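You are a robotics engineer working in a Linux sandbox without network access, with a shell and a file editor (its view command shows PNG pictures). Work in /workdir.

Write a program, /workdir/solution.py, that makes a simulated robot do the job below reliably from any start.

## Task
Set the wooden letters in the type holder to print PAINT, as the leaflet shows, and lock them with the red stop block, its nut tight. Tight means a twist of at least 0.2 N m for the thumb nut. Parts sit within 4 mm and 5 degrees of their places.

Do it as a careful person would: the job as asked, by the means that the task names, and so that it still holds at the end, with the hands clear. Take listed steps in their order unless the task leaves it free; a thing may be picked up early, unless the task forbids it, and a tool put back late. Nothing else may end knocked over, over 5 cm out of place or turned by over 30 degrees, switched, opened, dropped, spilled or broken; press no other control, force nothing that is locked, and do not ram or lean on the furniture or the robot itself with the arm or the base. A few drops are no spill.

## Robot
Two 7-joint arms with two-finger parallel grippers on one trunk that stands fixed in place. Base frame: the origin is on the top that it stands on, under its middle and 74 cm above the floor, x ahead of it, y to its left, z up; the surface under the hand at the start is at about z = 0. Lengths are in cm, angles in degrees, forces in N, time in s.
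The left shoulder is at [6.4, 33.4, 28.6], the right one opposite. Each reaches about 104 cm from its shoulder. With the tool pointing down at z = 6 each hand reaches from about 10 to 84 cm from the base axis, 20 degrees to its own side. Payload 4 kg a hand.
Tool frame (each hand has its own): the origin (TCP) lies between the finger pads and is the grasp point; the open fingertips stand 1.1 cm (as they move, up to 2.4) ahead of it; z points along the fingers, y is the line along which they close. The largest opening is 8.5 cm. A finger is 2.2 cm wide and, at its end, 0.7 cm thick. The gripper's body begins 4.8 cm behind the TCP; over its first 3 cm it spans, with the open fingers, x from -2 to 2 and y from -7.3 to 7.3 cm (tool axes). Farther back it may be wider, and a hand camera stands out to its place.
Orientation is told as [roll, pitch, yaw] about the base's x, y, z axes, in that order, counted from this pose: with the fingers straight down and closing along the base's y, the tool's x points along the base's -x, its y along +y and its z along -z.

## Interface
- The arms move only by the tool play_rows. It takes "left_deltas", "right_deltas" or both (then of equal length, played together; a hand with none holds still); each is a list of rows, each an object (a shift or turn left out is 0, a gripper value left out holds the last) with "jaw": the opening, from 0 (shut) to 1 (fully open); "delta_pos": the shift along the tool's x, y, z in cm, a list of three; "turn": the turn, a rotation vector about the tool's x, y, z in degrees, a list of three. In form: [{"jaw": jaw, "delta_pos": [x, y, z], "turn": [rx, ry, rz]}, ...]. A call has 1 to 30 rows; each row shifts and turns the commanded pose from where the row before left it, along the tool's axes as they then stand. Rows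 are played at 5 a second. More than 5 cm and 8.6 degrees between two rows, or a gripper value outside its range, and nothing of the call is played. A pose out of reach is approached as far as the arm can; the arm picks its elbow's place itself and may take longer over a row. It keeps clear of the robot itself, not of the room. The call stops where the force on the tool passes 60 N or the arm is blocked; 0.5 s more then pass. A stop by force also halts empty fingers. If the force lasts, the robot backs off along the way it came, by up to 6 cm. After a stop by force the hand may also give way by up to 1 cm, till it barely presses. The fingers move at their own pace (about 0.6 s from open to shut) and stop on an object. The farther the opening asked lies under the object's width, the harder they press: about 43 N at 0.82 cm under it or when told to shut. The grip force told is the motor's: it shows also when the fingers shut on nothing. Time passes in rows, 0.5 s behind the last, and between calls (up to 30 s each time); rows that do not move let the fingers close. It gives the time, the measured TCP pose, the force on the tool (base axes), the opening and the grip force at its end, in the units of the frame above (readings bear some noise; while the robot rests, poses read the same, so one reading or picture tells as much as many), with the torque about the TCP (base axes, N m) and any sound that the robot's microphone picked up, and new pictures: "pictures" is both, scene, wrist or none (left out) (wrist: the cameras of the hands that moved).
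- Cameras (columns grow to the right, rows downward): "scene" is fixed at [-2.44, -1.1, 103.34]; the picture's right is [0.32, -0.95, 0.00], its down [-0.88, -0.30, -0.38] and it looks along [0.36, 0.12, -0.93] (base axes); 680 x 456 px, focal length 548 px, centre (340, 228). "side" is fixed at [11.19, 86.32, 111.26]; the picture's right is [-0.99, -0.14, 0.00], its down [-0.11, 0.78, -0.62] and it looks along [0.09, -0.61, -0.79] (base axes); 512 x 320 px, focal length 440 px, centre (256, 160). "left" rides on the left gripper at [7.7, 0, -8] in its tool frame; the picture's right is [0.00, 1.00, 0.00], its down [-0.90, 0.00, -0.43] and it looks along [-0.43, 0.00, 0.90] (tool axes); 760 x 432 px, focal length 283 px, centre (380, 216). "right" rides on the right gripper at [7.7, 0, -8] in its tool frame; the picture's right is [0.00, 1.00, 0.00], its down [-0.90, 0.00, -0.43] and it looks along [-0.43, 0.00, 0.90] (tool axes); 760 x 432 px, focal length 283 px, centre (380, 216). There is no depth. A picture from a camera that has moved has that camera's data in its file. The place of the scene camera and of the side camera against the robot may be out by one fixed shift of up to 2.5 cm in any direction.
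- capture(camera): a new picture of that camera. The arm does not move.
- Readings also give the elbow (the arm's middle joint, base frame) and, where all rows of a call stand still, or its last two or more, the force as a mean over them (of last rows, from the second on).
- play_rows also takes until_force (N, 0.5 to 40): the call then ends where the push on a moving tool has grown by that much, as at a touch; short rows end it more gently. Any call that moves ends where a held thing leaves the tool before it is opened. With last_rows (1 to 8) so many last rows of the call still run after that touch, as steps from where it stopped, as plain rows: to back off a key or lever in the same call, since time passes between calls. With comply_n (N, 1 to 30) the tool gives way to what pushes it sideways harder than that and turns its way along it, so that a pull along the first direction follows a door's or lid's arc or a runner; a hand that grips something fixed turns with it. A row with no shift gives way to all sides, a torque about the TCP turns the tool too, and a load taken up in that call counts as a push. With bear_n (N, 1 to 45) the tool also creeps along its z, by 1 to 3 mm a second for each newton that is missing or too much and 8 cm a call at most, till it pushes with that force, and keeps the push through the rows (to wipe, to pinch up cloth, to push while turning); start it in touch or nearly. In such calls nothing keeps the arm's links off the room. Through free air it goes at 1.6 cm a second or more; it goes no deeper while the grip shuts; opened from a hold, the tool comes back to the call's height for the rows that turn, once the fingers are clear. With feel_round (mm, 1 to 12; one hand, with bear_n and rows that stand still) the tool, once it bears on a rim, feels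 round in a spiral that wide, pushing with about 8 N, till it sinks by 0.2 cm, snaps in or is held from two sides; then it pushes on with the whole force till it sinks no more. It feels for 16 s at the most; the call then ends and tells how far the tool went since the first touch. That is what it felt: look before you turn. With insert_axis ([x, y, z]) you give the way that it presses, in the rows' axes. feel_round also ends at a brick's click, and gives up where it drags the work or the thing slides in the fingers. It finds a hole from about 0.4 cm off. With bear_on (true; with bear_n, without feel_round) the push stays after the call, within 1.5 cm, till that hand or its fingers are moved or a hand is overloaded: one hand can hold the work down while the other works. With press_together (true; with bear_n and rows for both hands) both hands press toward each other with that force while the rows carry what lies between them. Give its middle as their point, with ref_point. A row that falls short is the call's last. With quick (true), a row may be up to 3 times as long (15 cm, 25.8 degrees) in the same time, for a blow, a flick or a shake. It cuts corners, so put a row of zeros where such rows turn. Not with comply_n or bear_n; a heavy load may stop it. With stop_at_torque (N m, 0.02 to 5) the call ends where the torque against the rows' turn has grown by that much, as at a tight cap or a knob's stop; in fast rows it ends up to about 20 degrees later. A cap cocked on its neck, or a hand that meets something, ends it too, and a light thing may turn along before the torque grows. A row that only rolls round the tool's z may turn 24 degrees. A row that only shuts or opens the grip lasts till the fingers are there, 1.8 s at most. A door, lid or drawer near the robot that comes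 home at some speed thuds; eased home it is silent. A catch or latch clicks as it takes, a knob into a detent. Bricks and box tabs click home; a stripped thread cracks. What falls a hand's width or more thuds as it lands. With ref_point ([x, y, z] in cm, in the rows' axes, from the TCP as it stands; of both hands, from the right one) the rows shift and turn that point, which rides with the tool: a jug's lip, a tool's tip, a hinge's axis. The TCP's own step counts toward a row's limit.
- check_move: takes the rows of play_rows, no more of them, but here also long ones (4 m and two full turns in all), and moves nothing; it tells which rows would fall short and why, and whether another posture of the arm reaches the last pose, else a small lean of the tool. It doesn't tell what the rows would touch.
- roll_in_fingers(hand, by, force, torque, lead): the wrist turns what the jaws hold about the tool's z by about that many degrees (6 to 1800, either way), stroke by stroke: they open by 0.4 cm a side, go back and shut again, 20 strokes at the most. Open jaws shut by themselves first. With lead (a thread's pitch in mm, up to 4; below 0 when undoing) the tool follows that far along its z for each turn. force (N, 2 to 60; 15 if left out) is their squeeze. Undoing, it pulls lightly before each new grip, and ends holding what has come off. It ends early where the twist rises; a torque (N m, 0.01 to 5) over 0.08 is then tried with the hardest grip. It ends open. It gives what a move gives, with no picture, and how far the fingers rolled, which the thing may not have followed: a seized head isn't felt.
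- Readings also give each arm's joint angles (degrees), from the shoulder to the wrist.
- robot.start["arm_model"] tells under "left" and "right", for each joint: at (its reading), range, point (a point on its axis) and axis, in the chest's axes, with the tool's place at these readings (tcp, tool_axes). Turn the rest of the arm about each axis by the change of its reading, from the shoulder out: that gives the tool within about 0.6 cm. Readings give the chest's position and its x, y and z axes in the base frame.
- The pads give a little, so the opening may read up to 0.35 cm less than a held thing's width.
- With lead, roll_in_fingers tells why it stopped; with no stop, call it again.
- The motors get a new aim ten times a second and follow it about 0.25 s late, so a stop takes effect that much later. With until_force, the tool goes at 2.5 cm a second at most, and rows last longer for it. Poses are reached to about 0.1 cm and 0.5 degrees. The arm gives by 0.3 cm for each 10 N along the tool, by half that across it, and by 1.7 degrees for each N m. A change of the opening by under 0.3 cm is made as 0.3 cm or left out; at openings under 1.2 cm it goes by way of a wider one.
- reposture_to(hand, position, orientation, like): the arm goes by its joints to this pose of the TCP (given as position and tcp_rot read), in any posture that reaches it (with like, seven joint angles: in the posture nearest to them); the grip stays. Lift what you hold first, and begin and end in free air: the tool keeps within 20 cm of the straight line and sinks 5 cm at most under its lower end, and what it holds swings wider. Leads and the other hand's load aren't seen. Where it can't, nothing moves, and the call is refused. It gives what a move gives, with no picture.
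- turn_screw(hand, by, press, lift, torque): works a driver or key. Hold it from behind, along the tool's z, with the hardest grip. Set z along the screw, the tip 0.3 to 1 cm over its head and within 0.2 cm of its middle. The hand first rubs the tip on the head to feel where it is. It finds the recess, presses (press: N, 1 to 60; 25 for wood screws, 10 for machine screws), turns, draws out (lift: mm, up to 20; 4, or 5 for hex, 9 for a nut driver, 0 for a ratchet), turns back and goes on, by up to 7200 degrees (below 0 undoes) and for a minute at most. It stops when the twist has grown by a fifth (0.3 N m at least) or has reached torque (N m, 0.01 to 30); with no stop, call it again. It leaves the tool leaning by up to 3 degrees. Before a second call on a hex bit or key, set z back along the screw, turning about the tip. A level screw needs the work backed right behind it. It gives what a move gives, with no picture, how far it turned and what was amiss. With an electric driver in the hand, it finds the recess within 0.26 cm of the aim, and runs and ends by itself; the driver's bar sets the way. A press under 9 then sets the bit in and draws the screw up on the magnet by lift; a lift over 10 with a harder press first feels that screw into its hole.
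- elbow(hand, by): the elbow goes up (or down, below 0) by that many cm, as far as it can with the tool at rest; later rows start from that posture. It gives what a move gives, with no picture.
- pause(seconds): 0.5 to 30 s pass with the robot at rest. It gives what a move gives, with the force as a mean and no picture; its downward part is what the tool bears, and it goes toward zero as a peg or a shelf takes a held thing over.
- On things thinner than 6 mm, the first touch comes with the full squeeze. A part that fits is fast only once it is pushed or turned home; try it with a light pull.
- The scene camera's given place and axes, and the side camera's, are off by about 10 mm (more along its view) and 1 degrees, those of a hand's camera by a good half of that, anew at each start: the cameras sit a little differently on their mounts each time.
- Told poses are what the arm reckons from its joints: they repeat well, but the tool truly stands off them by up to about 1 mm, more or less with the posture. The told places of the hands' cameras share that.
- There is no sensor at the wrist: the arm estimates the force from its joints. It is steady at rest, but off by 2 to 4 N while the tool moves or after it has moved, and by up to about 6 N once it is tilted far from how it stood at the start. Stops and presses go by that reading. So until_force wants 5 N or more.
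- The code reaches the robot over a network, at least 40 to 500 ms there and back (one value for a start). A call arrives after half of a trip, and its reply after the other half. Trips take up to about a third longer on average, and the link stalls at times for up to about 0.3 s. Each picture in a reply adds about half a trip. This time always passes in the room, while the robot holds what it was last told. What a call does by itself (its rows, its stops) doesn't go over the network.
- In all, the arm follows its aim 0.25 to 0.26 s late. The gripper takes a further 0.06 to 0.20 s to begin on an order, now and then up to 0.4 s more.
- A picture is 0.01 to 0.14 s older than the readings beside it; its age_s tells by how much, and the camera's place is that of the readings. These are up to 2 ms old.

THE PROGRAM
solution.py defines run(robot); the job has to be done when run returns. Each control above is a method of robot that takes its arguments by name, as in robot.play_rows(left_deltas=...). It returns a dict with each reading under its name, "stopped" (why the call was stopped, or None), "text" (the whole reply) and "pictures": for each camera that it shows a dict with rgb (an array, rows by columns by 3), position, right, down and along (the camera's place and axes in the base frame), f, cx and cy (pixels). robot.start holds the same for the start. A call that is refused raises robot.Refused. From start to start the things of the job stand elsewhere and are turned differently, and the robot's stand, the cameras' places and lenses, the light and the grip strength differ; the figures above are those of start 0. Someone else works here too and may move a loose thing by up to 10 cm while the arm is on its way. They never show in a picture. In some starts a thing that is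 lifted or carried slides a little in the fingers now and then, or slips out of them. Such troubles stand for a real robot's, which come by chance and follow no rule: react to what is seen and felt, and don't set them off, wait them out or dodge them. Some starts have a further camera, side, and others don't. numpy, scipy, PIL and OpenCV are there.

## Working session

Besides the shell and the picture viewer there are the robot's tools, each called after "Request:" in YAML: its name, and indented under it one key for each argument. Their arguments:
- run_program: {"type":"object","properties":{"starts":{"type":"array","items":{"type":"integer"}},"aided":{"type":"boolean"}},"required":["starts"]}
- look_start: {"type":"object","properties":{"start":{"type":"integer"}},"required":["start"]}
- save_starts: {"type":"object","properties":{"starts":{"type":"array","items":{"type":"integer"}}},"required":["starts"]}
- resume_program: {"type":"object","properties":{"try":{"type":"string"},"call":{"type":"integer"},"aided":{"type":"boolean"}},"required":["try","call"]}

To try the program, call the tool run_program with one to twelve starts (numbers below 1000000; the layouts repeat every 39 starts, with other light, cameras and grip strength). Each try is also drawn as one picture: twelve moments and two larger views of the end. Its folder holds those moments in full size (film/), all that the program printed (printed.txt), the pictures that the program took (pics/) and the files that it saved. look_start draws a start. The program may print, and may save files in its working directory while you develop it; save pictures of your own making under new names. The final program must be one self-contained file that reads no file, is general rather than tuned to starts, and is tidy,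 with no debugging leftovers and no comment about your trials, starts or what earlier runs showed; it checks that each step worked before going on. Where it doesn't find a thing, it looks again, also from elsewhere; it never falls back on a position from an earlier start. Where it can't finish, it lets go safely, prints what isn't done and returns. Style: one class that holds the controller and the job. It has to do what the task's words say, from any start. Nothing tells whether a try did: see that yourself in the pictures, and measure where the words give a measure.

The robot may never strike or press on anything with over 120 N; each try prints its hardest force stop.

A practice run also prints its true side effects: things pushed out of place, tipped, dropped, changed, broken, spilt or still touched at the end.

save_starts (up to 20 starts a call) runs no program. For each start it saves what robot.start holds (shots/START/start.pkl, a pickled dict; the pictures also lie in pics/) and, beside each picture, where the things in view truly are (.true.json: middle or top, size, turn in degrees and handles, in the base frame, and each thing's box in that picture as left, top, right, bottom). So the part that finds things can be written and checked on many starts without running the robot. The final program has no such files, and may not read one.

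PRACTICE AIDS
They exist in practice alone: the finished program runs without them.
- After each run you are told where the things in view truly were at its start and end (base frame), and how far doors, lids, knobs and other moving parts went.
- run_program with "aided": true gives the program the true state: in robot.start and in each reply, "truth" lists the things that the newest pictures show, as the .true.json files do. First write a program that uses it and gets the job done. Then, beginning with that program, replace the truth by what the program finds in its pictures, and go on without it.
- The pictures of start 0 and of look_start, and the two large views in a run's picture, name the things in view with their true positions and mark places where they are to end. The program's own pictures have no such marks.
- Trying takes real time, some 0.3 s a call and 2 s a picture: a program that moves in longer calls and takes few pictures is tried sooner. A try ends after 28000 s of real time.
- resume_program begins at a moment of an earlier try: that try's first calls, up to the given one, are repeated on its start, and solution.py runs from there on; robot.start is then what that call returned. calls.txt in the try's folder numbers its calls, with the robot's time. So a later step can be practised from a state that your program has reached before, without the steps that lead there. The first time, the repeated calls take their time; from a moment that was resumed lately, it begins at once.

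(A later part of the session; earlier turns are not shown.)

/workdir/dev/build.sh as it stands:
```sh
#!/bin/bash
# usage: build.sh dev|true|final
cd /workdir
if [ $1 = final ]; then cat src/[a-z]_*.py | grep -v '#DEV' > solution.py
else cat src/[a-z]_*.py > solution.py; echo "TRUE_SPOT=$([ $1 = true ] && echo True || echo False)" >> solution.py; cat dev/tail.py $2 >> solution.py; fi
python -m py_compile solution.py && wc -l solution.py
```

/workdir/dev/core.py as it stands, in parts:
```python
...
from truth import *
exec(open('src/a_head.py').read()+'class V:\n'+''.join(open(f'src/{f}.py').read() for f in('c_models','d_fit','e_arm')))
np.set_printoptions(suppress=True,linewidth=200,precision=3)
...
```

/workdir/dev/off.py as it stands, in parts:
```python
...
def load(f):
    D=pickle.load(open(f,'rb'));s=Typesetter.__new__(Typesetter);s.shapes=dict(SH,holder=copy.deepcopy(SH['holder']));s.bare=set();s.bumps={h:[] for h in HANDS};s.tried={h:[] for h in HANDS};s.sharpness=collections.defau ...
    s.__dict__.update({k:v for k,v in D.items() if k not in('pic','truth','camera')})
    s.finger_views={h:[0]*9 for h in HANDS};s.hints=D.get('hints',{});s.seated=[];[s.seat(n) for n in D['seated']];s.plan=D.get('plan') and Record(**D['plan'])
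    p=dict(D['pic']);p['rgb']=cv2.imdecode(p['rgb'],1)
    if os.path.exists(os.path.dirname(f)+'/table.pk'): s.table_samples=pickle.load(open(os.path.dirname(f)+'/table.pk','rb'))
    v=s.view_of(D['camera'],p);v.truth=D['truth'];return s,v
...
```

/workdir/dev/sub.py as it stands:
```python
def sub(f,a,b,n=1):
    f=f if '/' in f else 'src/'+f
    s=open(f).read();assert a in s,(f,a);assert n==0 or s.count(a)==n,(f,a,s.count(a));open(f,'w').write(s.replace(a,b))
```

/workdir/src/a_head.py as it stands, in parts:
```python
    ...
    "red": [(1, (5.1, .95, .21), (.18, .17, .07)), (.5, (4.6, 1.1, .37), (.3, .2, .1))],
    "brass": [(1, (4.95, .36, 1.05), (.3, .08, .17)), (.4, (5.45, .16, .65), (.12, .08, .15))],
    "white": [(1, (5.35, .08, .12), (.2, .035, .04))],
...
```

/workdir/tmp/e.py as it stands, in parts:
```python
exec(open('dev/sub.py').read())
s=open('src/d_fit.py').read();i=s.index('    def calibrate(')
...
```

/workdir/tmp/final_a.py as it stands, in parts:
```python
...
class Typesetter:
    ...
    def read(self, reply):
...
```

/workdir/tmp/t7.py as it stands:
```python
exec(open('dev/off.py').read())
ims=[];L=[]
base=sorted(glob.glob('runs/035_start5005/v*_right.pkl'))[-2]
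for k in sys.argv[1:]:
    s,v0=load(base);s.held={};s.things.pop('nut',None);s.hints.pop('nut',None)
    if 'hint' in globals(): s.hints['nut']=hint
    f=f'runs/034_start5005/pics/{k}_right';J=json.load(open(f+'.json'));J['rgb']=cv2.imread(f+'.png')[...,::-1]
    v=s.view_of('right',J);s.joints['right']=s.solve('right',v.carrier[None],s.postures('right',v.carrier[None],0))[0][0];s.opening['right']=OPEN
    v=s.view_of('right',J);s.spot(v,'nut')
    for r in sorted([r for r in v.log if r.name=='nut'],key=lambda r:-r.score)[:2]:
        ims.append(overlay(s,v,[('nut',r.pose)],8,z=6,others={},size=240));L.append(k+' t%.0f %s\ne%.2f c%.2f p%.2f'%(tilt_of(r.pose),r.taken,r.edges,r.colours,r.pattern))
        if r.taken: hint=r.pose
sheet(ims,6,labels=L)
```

View /workdir/tmp/a.png

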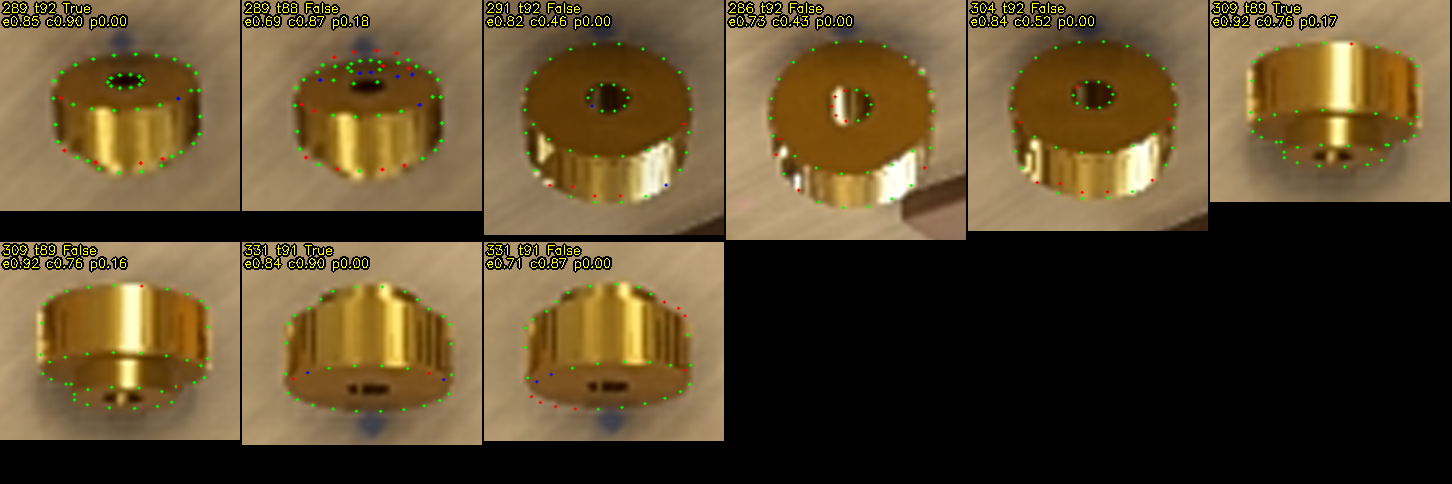

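```bash
cd /workdir; sed -i 's/^        if r.taken: hint=r.pose/        if r.taken: hint=r.pose\n        sh=s.classify(v);b=cv2.GaussianBlur(v.rgb,(0,0),.7)*np.float32(TABLE_RGB\/v.table);m=r.inside\&(sh["brass"]<.5);print(k,round(r.colours,2),r.taken,[np.percentile(t[m],(25,50,75)).round(2).tolist() for t in s.tones(b,b>999,0,0)])/' tmp/t7.py; python tmp/t7.py 289 291 286 304 | sed -E 's/([0-9]\.[0-9]{2})[0-9]+/\1/g' | tail -3
```

```text
291 0.46 False [[4.58, 4.64, 4.65], [0.48, 0.48, 0.49], [1.44, 1.53, 1.58]]
286 0.43 False [[4.86, 4.89, 4.9], [0.48, 0.48, 0.49], [1.5, 1.55, 1.58]]
304 0.52 False [[4.69, 4.75, 4.76], [0.48, 0.48, 0.49], [1.49, 1.54, 1.59]]
```

```bash
cd /workdir; python - <<'E'
exec(open('dev/sub.py').read())
sub('src/a_head.py','''(.4, (5.45, .16, .65), (.12, .08, .15))],''','''(.4, (5.45, .16, .65), (.12, .08, .15)),
              (.4, (4.7, .47, 1.45), (.3, .06, .2))],''')
E
python tmp/t7.py 289 291 286 304 | cut -c1-16 | grep True; timeout 500 python dev/want.py cases/*_nut.pkl; git stash list 2>/dev/null | head -1; ls cases/*_nut.pkl | wc -l
```

```text
289 0.91 True [[
291 0.88 True [[
286 0.85 True [[
304 0.88 True [[
Counter({'ok': 68, 'WRONG': 3, 'miss': 1, 'rej': 1}) dt 0.9089459585342468 1.5407977210000006
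73
```

View /workdir/tmp/a.png

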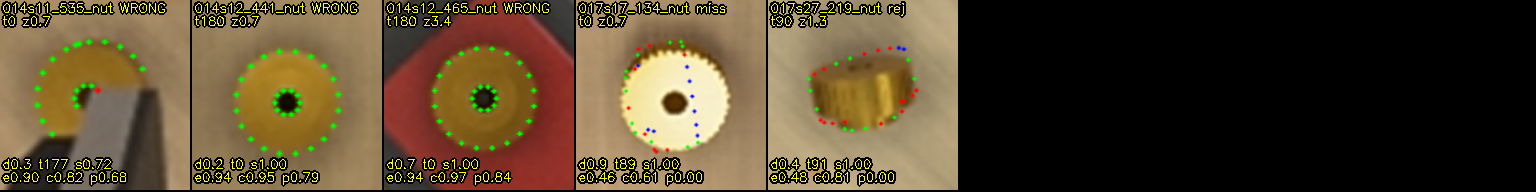

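```bash
cd /workdir; dev/build.sh final; awk 'length>100{print FNR": "length}' solution.py; cp solution.py tmp/final_b.py
```

```text
1540 solution.py
```

Request:
run_program:
  starts: [5006,5007,5008,5009,5010,5011]
  aided: false

```text
start 5006: the program ran to its end; ended at 492 s after 169 calls; force stops 0; side effects: none; picture: runs/036_start5006/film.png
truly, at the start (base frame, cm): type holder middle [33.2, 4.9, 1.7], turned -95.0 degrees; letter t block middle [54.3, 36.1, 1.2], turned 138.0 degrees; letter n block middle [18.0, 31.0, 1.2], turned 24.0 degrees; letter i block middle [27.6, 35.3, 1.8], turned 86.0 degrees; letter a block middle [21.6, 13.5, 1.2], turned -21.0 degrees; letter p block middle [44.3, -1.4, 1.2], turned 72.0 degrees; stop block middle [41.2, -37.3, 0.9], turned 116.0 degrees; thumb nut middle [25.1, -16.5, 0.7], turned -101.0 degrees; letter e block middle [39.1, 34.3, 1.8], turned -92.0 degrees; letter board middle [34.7, 32.7, 0.3], turned -89.0 degrees; poster type leaflet middle [59.3, 2.3, 13.3], turned -89.0 degrees; letter l block middle [30.2, 30.0, 1.8], turned -91.0 degrees; stop block board middle [35.7, -23.9, 0.3], turned -95.0 degrees
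truly, at the end (base frame, cm): type holder middle [33.2, 4.8, 1.7], turned -95.0 degrees; letter t block middle [34.0, 14.1, 2.1], turned -95.0 degrees; letter n block middle [33.7, 10.6, 2.1], turned 85.0 degrees; letter i block middle [33.5, 8.0, 2.1], turned 85.0 degrees; letter a block middle [33.2, 5.2, 2.1], turned -95.0 degrees; letter p block middle [32.9, 1.7, 2.1], turned -95.0 degrees; stop block middle [32.6, -2.9, 1.8], turned -95.0 degrees; thumb nut middle [32.5, -3.9, 3.4], turned -75.0 degrees; letter e block middle [39.1, 34.3, 1.8], turned -92.0 degrees; letter board middle [34.7, 32.7, 0.3], turned -89.0 degrees; pink rag middle [25.9, -69.7, 1.8], its own corners [[25.6, -73.3, 0.1], [30.3, -61.7, 0.3], [28.6, -64.4, 2.5], [19.4, -80.8, 0.1]], 29% lying open; letter l block middle [30.2, 30.0, 1.8], turned -91.0 degrees; purple painting shirt middle [37.0, 74.1, 0.6], its own corners (two of the hem, then the upper outer ends) [[20.3, 51.0, 0.8], [53.6, 51.0, 0.3], [62.1, 85.5, 0.3], [11.8, 85.5, 0.8]], the middle of its top edge [37.0, 94.4, 0.6], 100% lying open; orange painting shirt middle [33.0, 74.1, 0.2], its own corners (two of the hem, then the upper outer ends) [[16.3, 51.0, 0.2], [49.6, 51.0, 0.2], [58.2, 85.6, 0.2], [7.7, 85.6, 0.3]], the middle of its top edge [33.0, 94.4, 0.2], 100% lying open; stop block board middle [35.7, -23.9, 0.3], turned -95.0 degrees
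PAINT is set and locked.

start 5007: the program ran to its end; ended at 663 s after 208 calls; force stops 0; side effects: none; picture: runs/036_start5007/film.png
truly, at the start (base frame, cm): type holder middle [35.0, -16.5, 1.7], turned -90.0 degrees; letter t block middle [41.8, 5.3, 1.8], turned -45.0 degrees; letter n block middle [16.4, 23.8, 1.2], turned 52.0 degrees; letter i block middle [34.1, 18.6, 1.8], turned -17.0 degrees; letter a block middle [23.2, -19.5, 1.2], turned -122.0 degrees; letter p block middle [23.6, -9.0, 1.2], turned -146.0 degrees; stop block middle [44.3, -10.4, 0.9], turned 156.0 degrees; thumb nut middle [46.0, -31.6, 0.7], turned -98.0 degrees; poster type leaflet middle [60.6, -18.9, 13.3], turned -89.0 degrees; letter e block middle [39.6, 13.5, 1.8], turned -89.0 degrees; stop block board middle [34.7, -43.0, 0.3], turned -93.0 degrees; letter board middle [35.3, 11.5, 0.3], turned -86.0 degrees; letter l block middle [31.0, 8.6, 1.8], turned -88.0 degrees
truly, at the end (base frame, cm): type holder middle [34.8, -16.6, 1.7], turned -90.0 degrees; letter t block middle [34.8, -7.3, 2.1], turned -90.0 degrees; letter n block middle [34.8, -10.8, 2.1], turned 90.0 degrees; letter i block middle [34.8, -13.4, 2.1], turned -90.0 degrees; letter a block middle [34.8, -16.2, 2.1], turned -90.0 degrees; letter p block middle [34.8, -19.8, 2.1], turned -90.0 degrees; stop block middle [34.8, -24.4, 1.8], turned -90.0 degrees; thumb nut middle [34.8, -25.4, 3.4], turned -76.0 degrees; purple painting shirt middle [37.0, 54.1, 0.6], its own corners (two of the hem, then the upper outer ends) [[20.3, 31.0, 0.8], [53.6, 31.0, 0.3], [62.1, 65.5, 0.3], [11.8, 65.5, 0.8]], the middle of its top edge [37.0, 74.4, 0.6], 100% lying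 open; orange painting shirt middle [33.0, 54.1, 0.2], its own corners (two of the hem, then the upper outer ends) [[16.3, 31.0, 0.2], [49.7, 31.0, 0.2], [58.2, 65.6, 0.2], [7.7, 65.6, 0.3]], the middle of its top edge [33.0, 74.4, 0.2], 100% lying open; stop block board middle [34.7, -43.0, 0.3], turned -93.0 degrees
PAINT is set and locked.

start 5008: the program ran to its end; ended at 672 s after 209 calls; force stops 0; side effects: none; picture: runs/036_start5008/film.png
truly, at the start (base frame, cm): type holder middle [31.7, -1.1, 1.7], turned -87.0 degrees; letter t block middle [38.7, 21.8, 1.8], turned -142.0 degrees; letter n block middle [23.2, 42.7, 1.2], turned -179.0 degrees; letter i block middle [36.7, 33.9, 1.8], turned -19.0 degrees; letter a block middle [21.8, 9.7, 1.2], turned 118.0 degrees; letter p block middle [16.6, 23.8, 1.2], turned -87.0 degrees; stop block middle [33.9, -17.9, 1.3], turned -7.0 degrees; thumb nut middle [26.9, -21.6, 1.3], turned 9.0 degrees; poster type leaflet middle [55.1, -4.4, 13.3], turned -94.0 degrees; letter e block middle [34.4, 28.1, 1.8], turned -93.0 degrees; stop block board middle [30.5, -27.5, 0.3], turned -83.0 degrees; letter board middle [30.0, 26.5, 0.3], turned -90.0 degrees; letter l block middle [25.5, 23.9, 1.8], turned -92.0 degrees
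truly, at the end (base frame, cm): type holder middle [31.8, -0.7, 1.7], turned -87.0 degrees; letter t block middle [31.4, 8.6, 2.1], turned -87.0 degrees; letter n block middle [31.6, 5.0, 2.1], turned 93.0 degrees; letter i block middle [31.7, 2.4, 2.1], turned -87.0 degrees; letter a block middle [31.8, -0.3, 2.1], turned -87.0 degrees; letter p block middle [31.9, -3.9, 2.1], turned -87.0 degrees; stop block middle [32.1, -8.5, 1.8], turned -88.0 degrees; thumb nut middle [32.2, -9.5, 3.4], turned 16.0 degrees; purple painting shirt middle [32.0, 69.1, 0.6], its own corners (two of the hem, then the upper outer ends) [[15.3, 46.0, 0.8], [48.6, 46.0, 0.3], [57.1, 80.5, 0.3], [6.8, 80.5, 0.8]], the middle of its top edge [32.0, 89.4, 0.6], 100% lying open; orange painting shirt middle [28.0, 69.1, 0.2], its own corners (two of the hem, then the upper outer ends) [[11.3, 46.0, 0.2], [44.6, 46.0, 0.2], [53.2, 80.6, 0.2], [2.7, 80.6, 0.3]], the middle of its top edge [28.0, 89.4, 0.2], 100% lying open; letter e block middle [34.4, 28.1, 1.8], turned -93.0 degrees; stop block board middle [30.5, -27.6, 0.3], turned -83.0 degrees; letter board middle [30.0, 26.5, 0.3], turned -90.0 degrees; pink rag middle [20.9, -74.7, 1.8], its own corners [[20.6, -78.3, 0.1], [25.3, -66.7, 0.3], [23.6, -69.4, 2.5], [14.4, -85.8, 0.1]], 29% lying open; letter l block middle [25.5, 23.9, 1.8], turned -92.0 degrees
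PAINT is set and locked.

start 5009: the program ran to its end; ended at 630 s after 210 calls; force stops 0; side effects: none; picture: runs/036_start5009/film.png
truly, at the start (base frame, cm): type holder middle [36.4, -0.3, 1.7], turned -86.0 degrees; letter t block middle [38.1, 43.2, 1.2], turned -95.0 degrees; letter n block middle [46.0, 39.9, 1.2], turned 46.0 degrees; letter i block middle [43.9, 18.5, 1.8], turned 171.0 degrees; letter a block middle [56.2, 28.4, 1.2], turned -128.0 degrees; letter p block middle [21.9, 11.7, 1.2], turned -11.0 degrees; stop block middle [25.3, 0.6, 0.9], turned 55.0 degrees; thumb nut middle [45.4, -15.8, 0.7], turned 86.0 degrees; letter e block middle [39.4, 28.1, 1.8], turned -93.0 degrees; poster type leaflet middle [59.5, -0.8, 13.3], turned -94.0 degrees; letter board middle [35.0, 26.5, 0.3], turned -90.0 degrees; letter l block middle [30.5, 23.9, 1.8], turned -92.0 degrees; purple painting shirt middle [37.0, 69.1, 0.6], its own corners (two of the hem, then the upper outer ends) [[20.3, 46.0, 0.8], [53.6, 46.0, 0.3], [62.1, 80.5, 0.3], [11.8, 80.5, 0.8]], the middle of its top edge [37.0, 89.4, 0.6], 100% lying open; orange painting shirt middle [33.0, 69.1, 0.2], its own corners (two of the hem, then the upper outer ends) [[16.3, 46.0, 0.2], [49.6, 46.0, 0.2], [58.2, 80.6, 0.2], [7.7, 80.6, 0.3]], the middle of its top edge [33.0, 89.4, 0.2], 100% lying open; stop block board middle [33.4, -29.2, 0.3], turned -109.0 degrees
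truly, at the end (base frame, cm): type holder middle [36.4, -0.2, 1.7], turned -87.0 degrees; letter t block middle [35.8, 9.0, 2.1], turned -87.0 degrees; letter n block middle [36.1, 5.5, 2.1], turned -87.0 degrees; letter i block middle [36.2, 2.9, 2.1], turned 93.0 degrees; letter a block middle [36.4, 0.1, 2.1], turned -87.0 degrees; letter p block middle [36.6, -3.4, 2.1], turned -87.0 degrees; stop block middle [36.8, -8.0, 1.8], turned -87.0 degrees; thumb nut middle [36.9, -9.0, 3.4], turned 51.0 degrees; purple painting shirt middle [37.0, 69.1, 0.6], its own corners (two of the hem, then the upper outer ends) [[20.3, 46.0, 0.8], [53.6, 46.0, 0.3], [62.1, 80.5, 0.3], [11.8, 80.5, 0.8]], the middle of its top edge [37.0, 89.4, 0.6], 100% lying open; orange painting shirt middle [33.0, 69.1, 0.2], its own corners (two of the hem, then the upper outer ends) [[16.3, 46.0, 0.2], [49.6, 46.0, 0.2], [58.2, 80.6, 0.2], [7.7, 80.6, 0.3]], the middle of its top edge [33.0, 89.4, 0.2], 100% lying open; letter e block middle [39.4, 28.1, 1.8], turned -93.0 degrees; stop block board middle [33.4, -29.2, 0.3], turned -109.0 degrees; pink rag middle [25.9, -74.7, 1.8], its own corners [[25.6, -78.3, 0.1], [30.3, -66.7, 0.3], [28.6, -69.4, 2.5], [19.4, -85.8, 0.1]], 29% lying open; letter board middle [35.0, 26.5, 0.3], turned -90.0 degrees; letter l block middle [30.5, 23.9, 1.8], turned -92.0 degrees
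Setback: the stop is no longer where it was
PAINT is set and locked.

start 5010: the program ran to its end; ended at 612 s after 180 calls; force stops 0; side effects: none; picture: runs/036_start5010/film.png
truly, at the start (base frame, cm): type holder middle [35.0, -6.5, 1.7], turned -90.0 degrees; letter t block middle [40.3, 16.4, 1.8], turned 106.0 degrees; letter n block middle [13.9, 11.9, 1.2], turned -134.0 degrees; letter i block middle [58.6, 25.9, 1.2], turned 14.0 degrees; letter a block middle [20.1, 0.1, 1.2], turned -126.0 degrees; letter p block middle [42.8, 0.2, 1.2], turned -14.0 degrees; stop block middle [23.4, -11.1, 0.9], turned -137.0 degrees; thumb nut middle [42.3, -12.2, 0.7], turned 152.0 degrees; poster type leaflet middle [58.0, -6.2, 13.3], turned -90.0 degrees; stop block board middle [33.2, -32.2, 0.3], turned -106.0 degrees; letter l block middle [30.5, 18.9, 1.8], turned -92.0 degrees; letter e block middle [39.4, 23.1, 1.8], turned -93.0 degrees; letter board middle [35.0, 21.5, 0.3], turned -90.0 degrees
truly, at the end (base frame, cm): type holder middle [34.9, -6.5, 1.7], turned -90.0 degrees; letter t block middle [35.0, 2.8, 2.1], turned -91.0 degrees; letter n block middle [34.9, -0.8, 2.1], turned -91.0 degrees; letter i block middle [34.9, -3.4, 2.1], turned 89.0 degrees; letter a block middle [34.9, -6.1, 2.1], turned -91.0 degrees; letter p block middle [34.9, -9.7, 2.1], turned -90.0 degrees; stop block middle [34.8, -14.3, 1.8], turned -90.0 degrees; thumb nut middle [34.8, -15.3, 3.4], turned 173.0 degrees; purple painting shirt middle [37.0, 64.1, 0.6], its own corners (two of the hem, then the upper outer ends) [[20.3, 41.0, 0.8], [53.6, 41.0, 0.3], [62.1, 75.5, 0.3], [11.8, 75.5, 0.8]], the middle of its top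 edge [37.0, 84.4, 0.6], 100% lying open; orange painting shirt middle [33.0, 64.1, 0.2], its own corners (two of the hem, then the upper outer ends) [[16.3, 41.0, 0.2], [49.6, 41.0, 0.2], [58.2, 75.6, 0.2], [7.7, 75.6, 0.3]], the middle of its top edge [33.0, 84.4, 0.2], 100% lying open; stop block board middle [33.2, -32.2, 0.3], turned -106.0 degrees; letter e block middle [39.4, 23.1, 1.8], turned -93.0 degrees; pink rag middle [25.9, -79.7, 1.8], its own corners [[25.6, -83.3, 0.1], [30.3, -71.7, 0.3], [28.6, -74.4, 2.5], [19.4, -90.8, 0.1]], 29% lying open; letter board middle [35.0, 21.5, 0.3], turned -90.0 degrees
Setback: the P is no longer where it was
PAINT is set and locked.

start 5011: the program ran to its end; ended at 530 s after 176 calls; force stops 0; side effects: none; picture: runs/036_start5011/film.png
truly, at the start (base frame, cm): type holder middle [35.0, -6.5, 1.7], turned -90.0 degrees; letter t block middle [44.8, 0.9, 1.2], turned -134.0 degrees; letter n block middle [23.8, 20.7, 1.5], turned 134.0 degrees; letter i block middle [33.2, 36.4, 1.5], turned 31.0 degrees; letter a block middle [27.7, 13.1, 1.8], turned 33.0 degrees; letter p block middle [43.2, -10.0, 1.2], turned -164.0 degrees; stop block middle [23.8, -17.2, 0.9], turned 27.0 degrees; thumb nut middle [38.3, -29.8, 1.3], turned -61.0 degrees; poster type leaflet middle [60.0, -7.8, 13.3], turned -92.0 degrees; letter e block middle [39.7, 24.5, 1.8], turned -93.0 degrees; letter l block middle [30.8, 20.2, 1.8], turned -92.0 degrees; letter board middle [35.3, 22.9, 0.3], turned -90.0 degrees; stop block board middle [34.3, -32.0, 0.3], turned -104.0 degrees
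truly, at the end (base frame, cm): type holder middle [35.0, -6.6, 1.7], turned -90.0 degrees; letter t block middle [35.0, 2.7, 2.1], turned -90.0 degrees; letter n block middle [35.0, -0.8, 2.1], turned 90.0 degrees; letter i block middle [35.0, -3.4, 2.1], turned -90.0 degrees; letter a block middle [35.1, -6.2, 2.1], turned -90.0 degrees; letter p block middle [35.1, -9.8, 2.1], turned -90.0 degrees; stop block middle [35.0, -14.4, 1.8], turned -90.0 degrees; thumb nut middle [35.0, -15.4, 3.4], turned 13.0 degrees; purple painting shirt middle [37.0, 64.1, 0.6], its own corners (two of the hem, then the upper outer ends) [[20.3, 41.0, 0.8], [53.6, 41.0, 0.3], [62.2, 75.5, 0.3], [11.8, 75.5, 0.8]], the middle of its top edge [37.0, 84.4, 0.6], 100% lying open; orange painting shirt middle [33.0, 64.1, 0.2], its own corners (two of the hem, then the upper outer ends) [[16.3, 41.0, 0.2], [49.7, 41.0, 0.2], [58.2, 75.6, 0.2], [7.8, 75.6, 0.3]], the middle of its top edge [33.0, 84.4, 0.2], 100% lying open; stop block board middle [34.3, -32.0, 0.3], turned -104.0 degrees; letter e block middle [39.7, 24.5, 1.8], turned -93.0 degrees; letter board middle [35.3, 22.9, 0.3], turned -90.0 degrees; pink rag middle [25.9, -79.7, 1.8], its own corners [[25.5, -83.4, 0.1], [30.3, -71.7, 0.3], [28.6, -74.4, 2.5], [19.4, -90.8, 0.1]], 29% lying open; letter l block middle [30.8, 20.2, 1.8], turned -92.0 degrees
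Setback: the T is no longer where it was
PAINT is set and locked.
```

```bash
cd /workdir; cmp solution.py tmp/final_b.py
```

```text
(no output)
```

Request:
run_program:
  starts: [5012,5013,5014,5015,5016,5017]
  aided: false

```text
start 5012: the program ran to its end; ended at 557 s after 184 calls; force stops 0; side effects: none; picture: runs/037_start5012/film.png
truly, at the start (base frame, cm): type holder middle [23.7, -3.5, 1.7], turned -89.0 degrees; letter t block middle [20.6, 30.0, 1.8], turned -76.0 degrees; letter n block middle [29.0, 37.6, 1.6], turned -5.0 degrees; letter i block middle [21.0, 14.2, 1.8], turned -98.0 degrees; letter a block middle [34.2, -7.8, 1.2], turned -127.0 degrees; letter p block middle [16.2, 41.5, 1.2], turned -34.0 degrees; stop block middle [8.1, -9.9, 0.9], turned 115.0 degrees; thumb nut middle [16.1, 1.2, 0.7], turned 2.0 degrees; poster type leaflet middle [50.3, -2.6, 13.3], turned -92.0 degrees; letter e block middle [28.7, 26.3, 1.8], turned -88.0 degrees; letter board middle [24.5, 24.4, 0.3], turned -85.0 degrees; letter l block middle [20.2, 21.4, 1.8], turned -87.0 degrees; stop block board middle [23.5, -26.8, 0.3], turned -111.0 degrees
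truly, at the end (base frame, cm): type holder middle [23.7, -3.5, 1.7], turned -89.0 degrees; letter t block middle [23.6, 5.8, 2.1], turned -89.0 degrees; letter n block middle [23.6, 2.2, 2.1], turned -89.0 degrees; letter i block middle [23.6, -0.4, 2.1], turned -89.0 degrees; letter a block middle [23.6, -3.1, 2.1], turned -89.0 degrees; letter p block middle [23.7, -6.7, 2.1], turned -89.0 degrees; stop block middle [23.7, -11.3, 1.8], turned -90.0 degrees; thumb nut middle [23.7, -12.3, 3.4], turned -15.0 degrees; purple painting shirt middle [27.0, 69.1, 0.6], its own corners (two of the hem, then the upper outer ends) [[10.3, 46.0, 0.8], [43.6, 46.0, 0.3], [52.2, 80.5, 0.3], [1.8, 80.5, 0.8]], the middle of its top edge [27.0, 89.4, 0.6], 100% lying open; orange painting shirt middle [23.0, 69.1, 0.2], its own corners (two of the hem, then the upper outer ends) [[6.3, 46.0, 0.2], [39.7, 46.0, 0.2], [48.2, 80.6, 0.2], [-2.2, 80.6, 0.3]], the middle of its top edge [23.0, 89.4, 0.2], 100% lying open; letter e block middle [28.7, 26.3, 1.8], turned -88.0 degrees; stop block board middle [23.5, -26.8, 0.3], turned -111.0 degrees; letter board middle [24.5, 24.4, 0.3], turned -85.0 degrees; pink rag middle [15.9, -74.7, 1.8], its own corners [[15.5, -78.4, 0.1], [20.3, -66.7, 0.3], [18.6, -69.4, 2.5], [9.4, -85.8, 0.1]], 29% lying open
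PAINT is set and locked.

start 5013: the program ran to its end; ended at 765 s after 257 calls; force stops 0; side effects: none; picture: runs/037_start5013/film.png
truly, at the start (base frame, cm): type holder middle [50.3, 27.2, 1.7], turned -132.0 degrees; letter t block middle [76.0, 52.7, 1.8], turned 179.0 degrees; letter n block middle [42.7, 42.5, 1.2], turned -130.0 degrees; letter i block middle [85.3, 53.6, 1.2], turned 97.0 degrees; letter a block middle [55.0, 69.4, 1.2], turned -39.0 degrees; letter p block middle [64.2, 37.5, 1.8], turned 96.0 degrees; stop block middle [21.8, 31.6, 0.9], turned -91.0 degrees; thumb nut middle [31.8, 34.5, 0.7], turned -71.0 degrees; letter l block middle [63.2, 48.4, 1.8], turned -137.0 degrees; letter board middle [68.2, 47.0, 0.3], turned -135.0 degrees; stop block board middle [31.3, 10.7, 0.3], turned -156.0 degrees
truly, at the end (base frame, cm): type holder middle [50.3, 27.2, 1.7], turned -132.0 degrees; letter t block middle [56.5, 34.1, 2.1], turned -132.0 degrees; letter n block middle [54.1, 31.4, 2.1], turned -132.0 degrees; letter i block middle [52.4, 29.5, 2.1], turned 48.0 degrees; letter a block middle [50.5, 27.5, 2.1], turned -132.0 degrees; letter p block middle [48.1, 24.8, 2.1], turned -132.0 degrees; stop block middle [45.0, 21.4, 1.8], turned -132.0 degrees; thumb nut middle [44.3, 20.7, 3.4], turned -109.0 degrees; letter l block middle [63.2, 48.4, 1.8], turned -137.0 degrees
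Setback: the N isn't properly in the fingers
PAINT is set and locked.

start 5014: the program ran to its end; ended at 661 s after 207 calls; force stops 0; side effects: none; picture: runs/037_start5014/film.png
truly, at the start (base frame, cm): type holder middle [35.4, -10.0, 1.7], turned -94.0 degrees; letter t block middle [56.3, 25.3, 1.2], turned -22.0 degrees; letter n block middle [36.8, 7.6, 1.8], turned -62.0 degrees; letter i block middle [16.2, 19.5, 1.2], turned 12.0 degrees; letter a block middle [45.4, -20.2, 1.2], turned 110.0 degrees; letter p block middle [23.6, -4.3, 1.2], turned 130.0 degrees; stop block middle [39.1, -39.0, 1.5], turned 162.0 degrees; thumb nut middle [27.2, -16.8, 0.7], turned -4.0 degrees; poster type leaflet middle [60.0, -10.5, 13.3], turned -89.0 degrees; letter e block middle [39.4, 18.1, 1.8], turned -93.0 degrees; stop block board middle [35.0, -37.5, 0.3], turned -90.0 degrees; letter board middle [35.0, 16.5, 0.3], turned -90.0 degrees; letter l block middle [30.5, 13.9, 1.8], turned -92.0 degrees
truly, at the end (base frame, cm): type holder middle [35.3, -9.8, 1.7], turned -94.0 degrees; letter t block middle [36.1, -0.5, 2.1], turned -95.0 degrees; letter n block middle [35.8, -4.0, 2.1], turned -95.0 degrees; letter i block middle [35.5, -6.6, 2.1], turned -95.0 degrees; letter a block middle [35.4, -9.4, 2.1], turned -95.0 degrees; letter p block middle [35.0, -13.0, 2.1], turned -95.0 degrees; stop block middle [34.7, -17.5, 1.8], turned -95.0 degrees; thumb nut middle [34.6, -18.5, 3.4], turned -7.0 degrees; purple painting shirt middle [37.0, 59.1, 0.6], its own corners (two of the hem, then the upper outer ends) [[20.3, 36.0, 0.8], [53.6, 36.0, 0.3], [62.1, 70.5, 0.3], [11.8, 70.5, 0.8]], the middle of its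 top edge [37.0, 79.4, 0.6], 100% lying open; orange painting shirt middle [33.0, 59.1, 0.2], its own corners (two of the hem, then the upper outer ends) [[16.3, 36.0, 0.2], [49.6, 36.0, 0.2], [58.2, 70.6, 0.2], [7.7, 70.6, 0.3]], the middle of its top edge [33.0, 79.4, 0.2], 100% lying open; stop block board middle [35.0, -37.5, 0.3], turned -90.0 degrees
Setback: stopped (right hand): the held thing left the tool; the commanded pose is now the measured one
PAINT is set and locked.

start 5015: the program ran to its end; ended at 273 s after 78 calls; force stops 0; side effects: none; picture: runs/037_start5015/film.png
truly, at the start (base frame, cm): type holder middle [22.4, -4.6, 1.7], turned -90.0 degrees; letter t block middle [32.1, 34.9, 1.8], turned -98.0 degrees; letter n block middle [5.7, 15.1, 1.2], turned 35.0 degrees; letter i block middle [18.0, 37.9, 1.8], turned 84.0 degrees; letter a block middle [35.2, -6.0, 1.2], turned 180.0 degrees; letter p block middle [43.4, 25.5, 1.2], turned 134.0 degrees; stop block middle [9.9, 4.1, 0.9], turned -24.0 degrees; thumb nut middle [21.6, -21.5, 1.0], turned 88.0 degrees; poster type leaflet middle [50.7, -2.9, 13.3], turned -91.0 degrees; letter e block middle [29.4, 28.1, 1.8], turned -93.0 degrees; letter board middle [25.0, 26.5, 0.3], turned -90.0 degrees; letter l block middle [20.5, 23.9, 1.8], turned -92.0 degrees; stop block board middle [27.1, -28.8, 0.3], turned -81.0 degrees
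truly, at the end (base frame, cm): type holder middle [22.4, -4.6, 1.7], turned -90.0 degrees; letter t block middle [22.5, 4.7, 2.1], turned -90.0 degrees; letter n block middle [22.4, 1.1, 2.1], turned 90.0 degrees; letter i block middle [18.0, 37.9, 1.8], turned 84.0 degrees; letter a block middle [35.2, -6.0, 1.2], turned 180.0 degrees; letter p block middle [43.4, 25.5, 1.2], turned 134.0 degrees; stop block middle [9.9, 4.1, 0.9], turned -24.0 degrees; thumb nut middle [21.6, -21.5, 1.0], turned 88.0 degrees; purple painting shirt middle [27.0, 69.1, 0.6], its own corners (two of the hem, then the upper outer ends) [[10.3, 46.0, 0.8], [43.6, 46.0, 0.3], [52.1, 80.5, 0.3], [1.8, 80.5, 0.8]], the middle of its top edge [27.0, 89.4, 0.6], 100% lying open; letter e block middle [29.4, 28.1, 1.8], turned -93.0 degrees; orange painting shirt middle [23.0, 69.1, 0.2], its own corners (two of the hem, then the upper outer ends) [[6.3, 46.0, 0.2], [39.6, 46.0, 0.2], [48.2, 80.6, 0.2], [-2.3, 80.6, 0.3]], the middle of its top edge [23.0, 89.4, 0.2], 100% lying open; stop block board middle [27.1, -28.8, 0.3], turned -81.0 degrees; letter board middle [25.0, 26.5, 0.3], turned -90.0 degrees; letter l block middle [20.5, 23.9, 1.8], turned -92.0 degrees; pink rag middle [15.9, -74.7, 1.8], its own corners [[15.6, -78.3, 0.1], [20.3, -66.7, 0.3], [18.6, -69.4, 2.5], [9.4, -85.8, 0.1]], 29% lying open
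Setback: the right arm has no free way back
Setback: the right arm has no free way back
Setback: the right arm has no free way back
Setback: the right arm has no free way back
Setback: the right arm has no free way back
Setback: the right arm has no free way back
Setback: there is no way to grip the I
Setback: there is no way to grip the I
Setback: there is no way to grip the I
Setback: there is no way to grip the I
Setback: there is no way to grip the I
Setback: there is no way to grip the I
Not done: I, A, P, stop, nut not in place, the type isn't locked.

start 5016: the program ran to its end; ended at 717 s after 246 calls; force stops 0; side effects: none; picture: runs/037_start5016/film.png
truly, at the start (base frame, cm): type holder middle [33.8, -18.5, 1.7], turned -81.0 degrees; letter t block middle [14.7, 26.8, 1.2], turned 29.0 degrees; letter n block middle [19.1, 3.0, 1.2], turned 170.0 degrees; letter i block middle [31.4, 3.6, 1.8], turned 144.0 degrees; letter a block middle [30.7, 27.8, 1.2], turned 172.0 degrees; letter p block middle [30.8, 14.6, 1.8], turned 55.0 degrees; stop block middle [29.9, -36.1, 1.4], turned 13.0 degrees; thumb nut middle [46.2, -54.7, 0.7], turned -174.0 degrees; letter e block middle [39.4, 13.1, 1.8], turned -93.0 degrees; letter board middle [35.0, 11.5, 0.3], turned -90.0 degrees; letter l block middle [30.5, 8.9, 1.8], turned -92.0 degrees; poster type leaflet middle [57.5, -14.8, 13.3], turned -93.0 degrees; stop block board middle [35.5, -41.6, 0.3], turned -90.0 degrees
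truly, at the end (base frame, cm): type holder middle [33.7, -18.5, 1.7], turned -81.0 degrees; letter t block middle [32.3, -9.3, 2.1], turned -81.0 degrees; letter n block middle [32.8, -12.9, 2.1], turned 99.0 degrees; letter i block middle [33.3, -15.4, 2.1], turned 99.0 degrees; letter a block middle [33.7, -18.1, 2.1], turned -81.0 degrees; letter p block middle [34.2, -21.7, 2.1], turned -81.0 degrees; stop block middle [34.9, -26.3, 1.8], turned -81.0 degrees; thumb nut middle [35.1, -27.2, 3.4], turned -163.0 degrees; purple painting shirt middle [37.0, 54.1, 0.6], its own corners (two of the hem, then the upper outer ends) [[20.3, 31.0, 0.8], [53.6, 31.0, 0.3], [62.1, 65.5, 0.3], [11.8, 65.5, 0.8]], the middle of its top edge [37.0, 74.4, 0.6], 100% lying open; orange painting shirt middle [33.0, 54.1, 0.2], its own corners (two of the hem, then the upper outer ends) [[16.3, 31.0, 0.2], [49.7, 31.0, 0.2], [58.2, 65.6, 0.2], [7.7, 65.6, 0.3]], the middle of its top edge [33.0, 74.4, 0.2], 100% lying open; stop block board middle [35.5, -41.6, 0.3], turned -90.0 degrees
Setback: the fingers met something above the T
Setback: the fingers met something above the T
Setback: the fingers met something above the T
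PAINT is set and locked.

start 5017: the program ran to its end; ended at 658 s after 204 calls; force stops 0; side effects: none; picture: runs/037_start5017/film.png
truly, at the start (base frame, cm): type holder middle [36.7, -5.4, 1.7], turned -101.0 degrees; letter t block middle [44.2, 37.3, 1.2], turned 103.0 degrees; letter n block middle [21.3, 34.2, 1.2], turned 14.0 degrees; letter i block middle [20.9, -1.3, 1.2], turned -10.0 degrees; letter a block middle [17.9, 6.3, 1.2], turned 178.0 degrees; letter p block middle [23.4, -14.8, 1.2], turned 69.0 degrees; stop block middle [33.1, -36.6, 1.5], turned -113.0 degrees; thumb nut middle [43.4, -27.8, 0.7], turned -156.0 degrees; poster type leaflet middle [58.2, -4.9, 13.3], turned -88.0 degrees; letter e block middle [39.4, 23.1, 1.8], turned -93.0 degrees; letter l block middle [30.5, 18.9, 1.8], turned -92.0 degrees; letter board middle [35.0, 21.5, 0.3], turned -90.0 degrees; stop block board middle [32.9, -33.3, 0.3], turned -79.0 degrees
truly, at the end (base frame, cm): type holder middle [36.7, -5.4, 1.7], turned -101.0 degrees; letter t block middle [38.5, 3.7, 2.1], turned -101.0 degrees; letter n block middle [37.8, 0.2, 2.1], turned -101.0 degrees; letter i block middle [37.3, -2.4, 2.1], turned -101.0 degrees; letter a block middle [36.8, -5.1, 2.1], turned -101.0 degrees; letter p block middle [36.1, -8.6, 2.1], turned -101.0 degrees; stop block middle [35.3, -13.1, 1.8], turned -101.0 degrees; thumb nut middle [35.1, -14.1, 3.4], turned -140.0 degrees; purple painting shirt middle [37.0, 64.1, 0.6], its own corners (two of the hem, then the upper outer ends) [[20.3, 41.0, 0.8], [53.6, 41.0, 0.3], [62.1, 75.5, 0.3], [11.8, 75.5, 0.8]], the middle of its top edge [37.0, 84.4, 0.6], 100% lying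 open; orange painting shirt middle [33.0, 64.1, 0.2], its own corners (two of the hem, then the upper outer ends) [[16.3, 41.0, 0.2], [49.6, 41.0, 0.2], [58.2, 75.6, 0.2], [7.7, 75.6, 0.3]], the middle of its top edge [33.0, 84.4, 0.2], 100% lying open; stop block board middle [32.9, -33.3, 0.3], turned -79.0 degrees; letter e block middle [39.4, 23.1, 1.8], turned -93.0 degrees; pink rag middle [25.9, -79.7, 1.8], its own corners [[25.6, -83.3, 0.1], [30.3, -71.7, 0.3], [28.6, -74.4, 2.5], [19.4, -90.8, 0.1]], 29% lying open; letter board middle [35.0, 21.5, 0.3], turned -90.0 degrees
PAINT is set and locked.
```

```bash
cd /workdir; tail -8 runs/037_start5015/calls.txt; dev/build.sh dev
```

```text
71 224.2 s capture
72 232.0 s capture
73 240.2 s capture
74 246.2 s capture
75 255.4 s capture
76 266.8 s reposture_to
77 269.7 s reposture_to
78 272.7 s reposture_to
1592 solution.py
```

Request:
run_program:
  starts: [5015,5016]
  aided: true

```text
start 5015: the program ran to its end; ended at 986 s after 327 calls; force stops 0; side effects: none; picture: runs/038_start5015/film.png
truly, at the start (base frame, cm): type holder middle [22.4, -4.6, 1.7], turned -90.0 degrees; letter t block middle [32.1, 34.9, 1.8], turned -98.0 degrees; letter n block middle [5.7, 15.1, 1.2], turned 35.0 degrees; letter i block middle [18.0, 37.9, 1.8], turned 84.0 degrees; letter a block middle [35.2, -6.0, 1.2], turned 180.0 degrees; letter p block middle [43.4, 25.5, 1.2], turned 134.0 degrees; stop block middle [9.9, 4.1, 0.9], turned -24.0 degrees; thumb nut middle [21.6, -21.5, 1.0], turned 88.0 degrees; poster type leaflet middle [50.7, -2.9, 13.3], turned -91.0 degrees; letter e block middle [29.4, 28.1, 1.8], turned -93.0 degrees; letter board middle [25.0, 26.5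, 0.3], turned -90.0 degrees; letter l block middle [20.5, 23.9, 1.8], turned -92.0 degrees; stop block board middle [27.1, -28.8, 0.3], turned -81.0 degrees
truly, at the end (base frame, cm): type holder middle [22.3, -4.7, 1.7], turned -91.0 degrees; letter t block middle [22.5, 4.6, 2.1], turned -91.0 degrees; letter n block middle [22.4, 1.1, 2.1], turned -91.0 degrees; letter i block middle [22.4, -1.5, 2.1], turned 89.0 degrees; letter a block middle [22.4, -4.3, 2.1], turned -91.0 degrees; letter p block middle [22.3, -7.9, 2.1], turned -91.0 degrees; stop block middle [22.2, -12.5, 1.8], turned -91.0 degrees; thumb nut middle [22.3, -13.4, 3.4], turned 124.0 degrees; purple painting shirt middle [27.0, 69.1, 0.6], its own corners (two of the hem, then the upper outer ends) [[10.3, 46.0, 0.8], [43.6, 46.0, 0.3], [52.1, 80.5, 0.3], [1.8, 80.5, 0.8]], the middle of its top edge [27.0, 89.4, 0.6], 100% lying open; letter e block middle [29.4, 28.1, 1.8], turned -93.0 degrees; orange painting shirt middle [23.0, 69.1, 0.2], its own corners (two of the hem, then the upper outer ends) [[6.3, 46.0, 0.2], [39.6, 46.0, 0.2], [48.2, 80.6, 0.2], [-2.3, 80.6, 0.3]], the middle of its top edge [23.0, 89.4, 0.2], 100% lying open; stop block board middle [27.1, -28.8, 0.3], turned -81.0 degrees; letter board middle [25.0, 26.5, 0.3], turned -90.0 degrees; pink rag middle [15.9, -74.7, 1.8], its own corners [[15.6, -78.3, 0.1], [20.3, -66.7, 0.3], [18.6, -69.4, 2.5], [9.4, -85.8, 0.1]], 29% lying open; letter l block middle [20.5, 23.9, 1.8], turned -92.0 degrees
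T isn't properly in the fingers | T isn't properly in the fingers | N isn't properly in the fingers | stop isn't properly in the fingers | Setback: stopped (left hand): the held thing left the tool;  | PAINT is set and locked. cpu 176 MB 228

start 5016: the program ran to its end; ended at 768 s after 271 calls; force stops 0; side effects: none; picture: runs/038_start5016/film.png
truly, at the start (base frame, cm): type holder middle [33.8, -18.5, 1.7], turned -81.0 degrees; letter t block middle [14.7, 26.8, 1.2], turned 29.0 degrees; letter n block middle [19.1, 3.0, 1.2], turned 170.0 degrees; letter i block middle [31.4, 3.6, 1.8], turned 144.0 degrees; letter a block middle [30.7, 27.8, 1.2], turned 172.0 degrees; letter p block middle [30.8, 14.6, 1.8], turned 55.0 degrees; stop block middle [29.9, -36.1, 1.4], turned 13.0 degrees; thumb nut middle [46.2, -54.7, 0.7], turned -174.0 degrees; letter e block middle [39.4, 13.1, 1.8], turned -93.0 degrees; letter board middle [35.0, 11.5, 0.3], turned -90.0 degrees; letter l block middle [30.5, 8.9, 1.8], turned -92.0 degrees; poster type leaflet middle [57.5, -14.8, 13.3], turned -93.0 degrees; stop block board middle [35.5, -41.6, 0.3], turned -90.0 degrees
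truly, at the end (base frame, cm): type holder middle [33.7, -18.5, 1.7], turned -81.0 degrees; letter t block middle [32.3, -9.4, 2.1], turned -81.0 degrees; letter n block middle [32.8, -12.9, 2.1], turned 99.0 degrees; letter i block middle [33.3, -15.4, 2.1], turned 99.0 degrees; letter a block middle [33.7, -18.1, 2.1], turned -81.0 degrees; letter p block middle [34.2, -21.7, 2.1], turned -81.0 degrees; stop block middle [34.9, -26.3, 1.8], turned -81.0 degrees; thumb nut middle [35.1, -27.2, 3.4], turned -162.0 degrees; purple painting shirt middle [37.0, 54.1, 0.6], its own corners (two of the hem, then the upper outer ends) [[20.3, 31.0, 0.8], [53.6, 31.0, 0.3], [62.1, 65.5, 0.3], [11.8, 65.5, 0.8]], the middle of its top edge [37.0, 74.4, 0.6], 100% lying open; orange painting shirt middle [33.0, 54.1, 0.2], its own corners (two of the hem, then the upper outer ends) [[16.3, 31.0, 0.2], [49.7, 31.0, 0.2], [58.2, 65.6, 0.2], [7.7, 65.6, 0.3]], the middle of its top edge [33.0, 74.4, 0.2], 100% lying open; stop block board middle [35.5, -41.6, 0.3], turned -90.0 degrees
fingers met something above the T | fingers met something above the T | fingers met something above the T | Setback: stopped (right hand): the held thing left the tool; | N is no longer where it was | PAINT is set and locked. cpu 112 MB 222
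```

```bash
cd /workdir; grep -B9 "Setback: the fingers met" runs/038_start5016/log.txt | grep -vE "picture|set_jaws" | cut -c1-230 | head -26; echo; sed -n '44,78p' runs/037_start5015/calls.txt | awk '{printf $1":"$2":"substr($4,1,4)" "}'; ls runs/037_start5015/pics/*.json | tail -22 | while read f; do python -c "
import json,sys;J=json.load(open('$f'));print('$f'.split('/')[-1][:5],J['position'],J['right'][:2])"; done | uniq -f1
```

```text
  spot T 2.2 s N:0.1 T:0.1 missed ['holder', 'I', 'A', 'P', 'stop', 'L', 'E']
  plan T 0.5 s ('right', 617, np.float64(4.8), False)
#22 straddle/glide r 77.7 [15.4, 27.23, 6.52] [-0.1, -12.1, -150.9] F [1.1, 0.4, 0.0] w 5.72 g0  
  close T 0.83 [14.6  26.79  0.  ] 0.0 [-0.   -0.   -0.01] [ 0.  -0.3  0.2]
#24 straddle/glide r 79.0 [15.27, 27.08, 5.56] [0.0, -12.1, -150.9] F [0.6, -0.1, 1.1] w 5.72 g0  
#25 straddle/glide r 81.4 [15.16, 27.06, 4.97] [-0.1, -12.1, -150.9] F [0.0, -1.7, 1.1] w 5.72 g0  
Setback: the fingers met something above the T
--
  spot T 2.0 s N:0.1 T:0.1 missed ['holder', 'I', 'A', 'P', 'stop', 'L', 'E']
  plan T 0.5 s ('right', 770, np.float64(4.8), False)
#31 straddle/glide r 91.5 [15.42, 27.32, 6.5] [0.5, -12.2, -151.0] F [0.5, 0.2, 0.2] w 5.72 g0  
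  close T 0.87 [14.63 26.79 -0.  ] 0.0 [ 0.   -0.01 -0.02] [ 0.3 -0.2 -0.1]
#33 straddle/glide r 92.8 [15.25, 27.11, 5.55] [-0.1, -12.1, -151.0] F [2.6, 0.5, 1.5] w 5.72 g0  
#34 straddle/glide r 95.2 [15.17, 27.02, 5.05] [-0.1, -12.1, -150.9] F [1.2, 1.3, 1.1] w 5.72 g0  
Setback: the fingers met something above the T
--
  spot T 1.9 s N:0.1 T:0.1 missed ['holder', 'I', 'A', 'P', 'stop', 'L', 'E']
  plan T 0.6 s ('right', 920, np.float64(4.8), False)
#40 straddle/glide r 105.2 [15.31, 27.28, 6.6] [0.0, -11.6, -150.9] F [2.5, -0.9, 0.4] w 5.72 g0  
  close T 0.88 [14.63 26.8  -0.  ] 0.0 [ 0.01 -0.01 -0.01] [ 0.   0.2 -0. ]
#42 straddle/glide r 106.4 [15.26, 27.11, 5.62] [0.0, -12.1, -150.5] F [1.0, 0.2, -0.2] w 5.72 g0  
#43 straddle/glide r 109.1 [15.15, 27.04, 4.85] [0.0, -12.1, -150.5] F [2.5, 0.2, 1.1] w 5.72 g0  
Setback: the fingers met something above the T

44:122.8:play 45:124.3:play 46:125.8:play 47:131.0:repo 48:131.2:capt 49:133.5:play 50:133.7:capt 51:135.8:play 52:138.5:play 53:141.6:play 54:143.2:play 55:144.9:play 56:145.1:capt 57:151.6:repo 58:154.5:repo 59:159.1:repo 60:163.5:repo 61:164.8:play 62:165.1:capt 63:177.1:repo 64:180.9:repo 65:184.5:repo 66:187.6:repo 67:190.7:repo 68:192.1:play 69:192.2:capt 70:224.0:repo 71:224.2:capt 72:232.0:capt 73:240.2:capt 74:246.2:capt 75:255.4:capt 76:266.8:repo 77:269.7:repo 78:272.7:repo 005_r [41.78, -22.37, 40.98] [-0.0011, 1.0]
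008_r [21.35, -3.6, 30.01] [0.7106, 0.7035]
014_s [-8.83, -13.47, 99.92] [0.4906, -0.8714]
017_l [22.34, -5.5, 40.02] [-1.0, -0.0049]
020_l [30.7, 26.99, 20.34] [-0.9895, 0.1445]
024_l [31.27, 26.61, 14.67] [-0.9914, 0.1288]
033_l [22.24, -3.78, 16.52] [-1.0, 0.0093]
035_l [22.49, -3.71, 13.4] [-1.0, -0.0006]
043_l [22.4, -3.08, 18.69] [-1.0, 0.0046]
045_l [5.34, 3.19, 26.95] [-1.0, 0.0012]
052_r [12.02, 19.51, 20.12] [0.57, -0.8217]
056_r [12.05, 19.67, 14.33] [0.5695, -0.822]
064_r [22.4, 8.24, 16.45] [1.0, -0.0055]
066_r [22.34, 8.41, 13.57] [1.0, -0.0046]
073_r [22.4, 9.05, 18.98] [0.9999, -0.0132]
081_l [18.57, 43.28, 21.02] [-0.9946, 0.1034]
090_r [19.12, 44.44, 20.66] [0.9935, -0.1124]
093_r [17.54, 37.67, 29.93] [0.708, 0.7063]
094_r [17.54, 37.67, 29.92] [0.7081, 0.7061]
```

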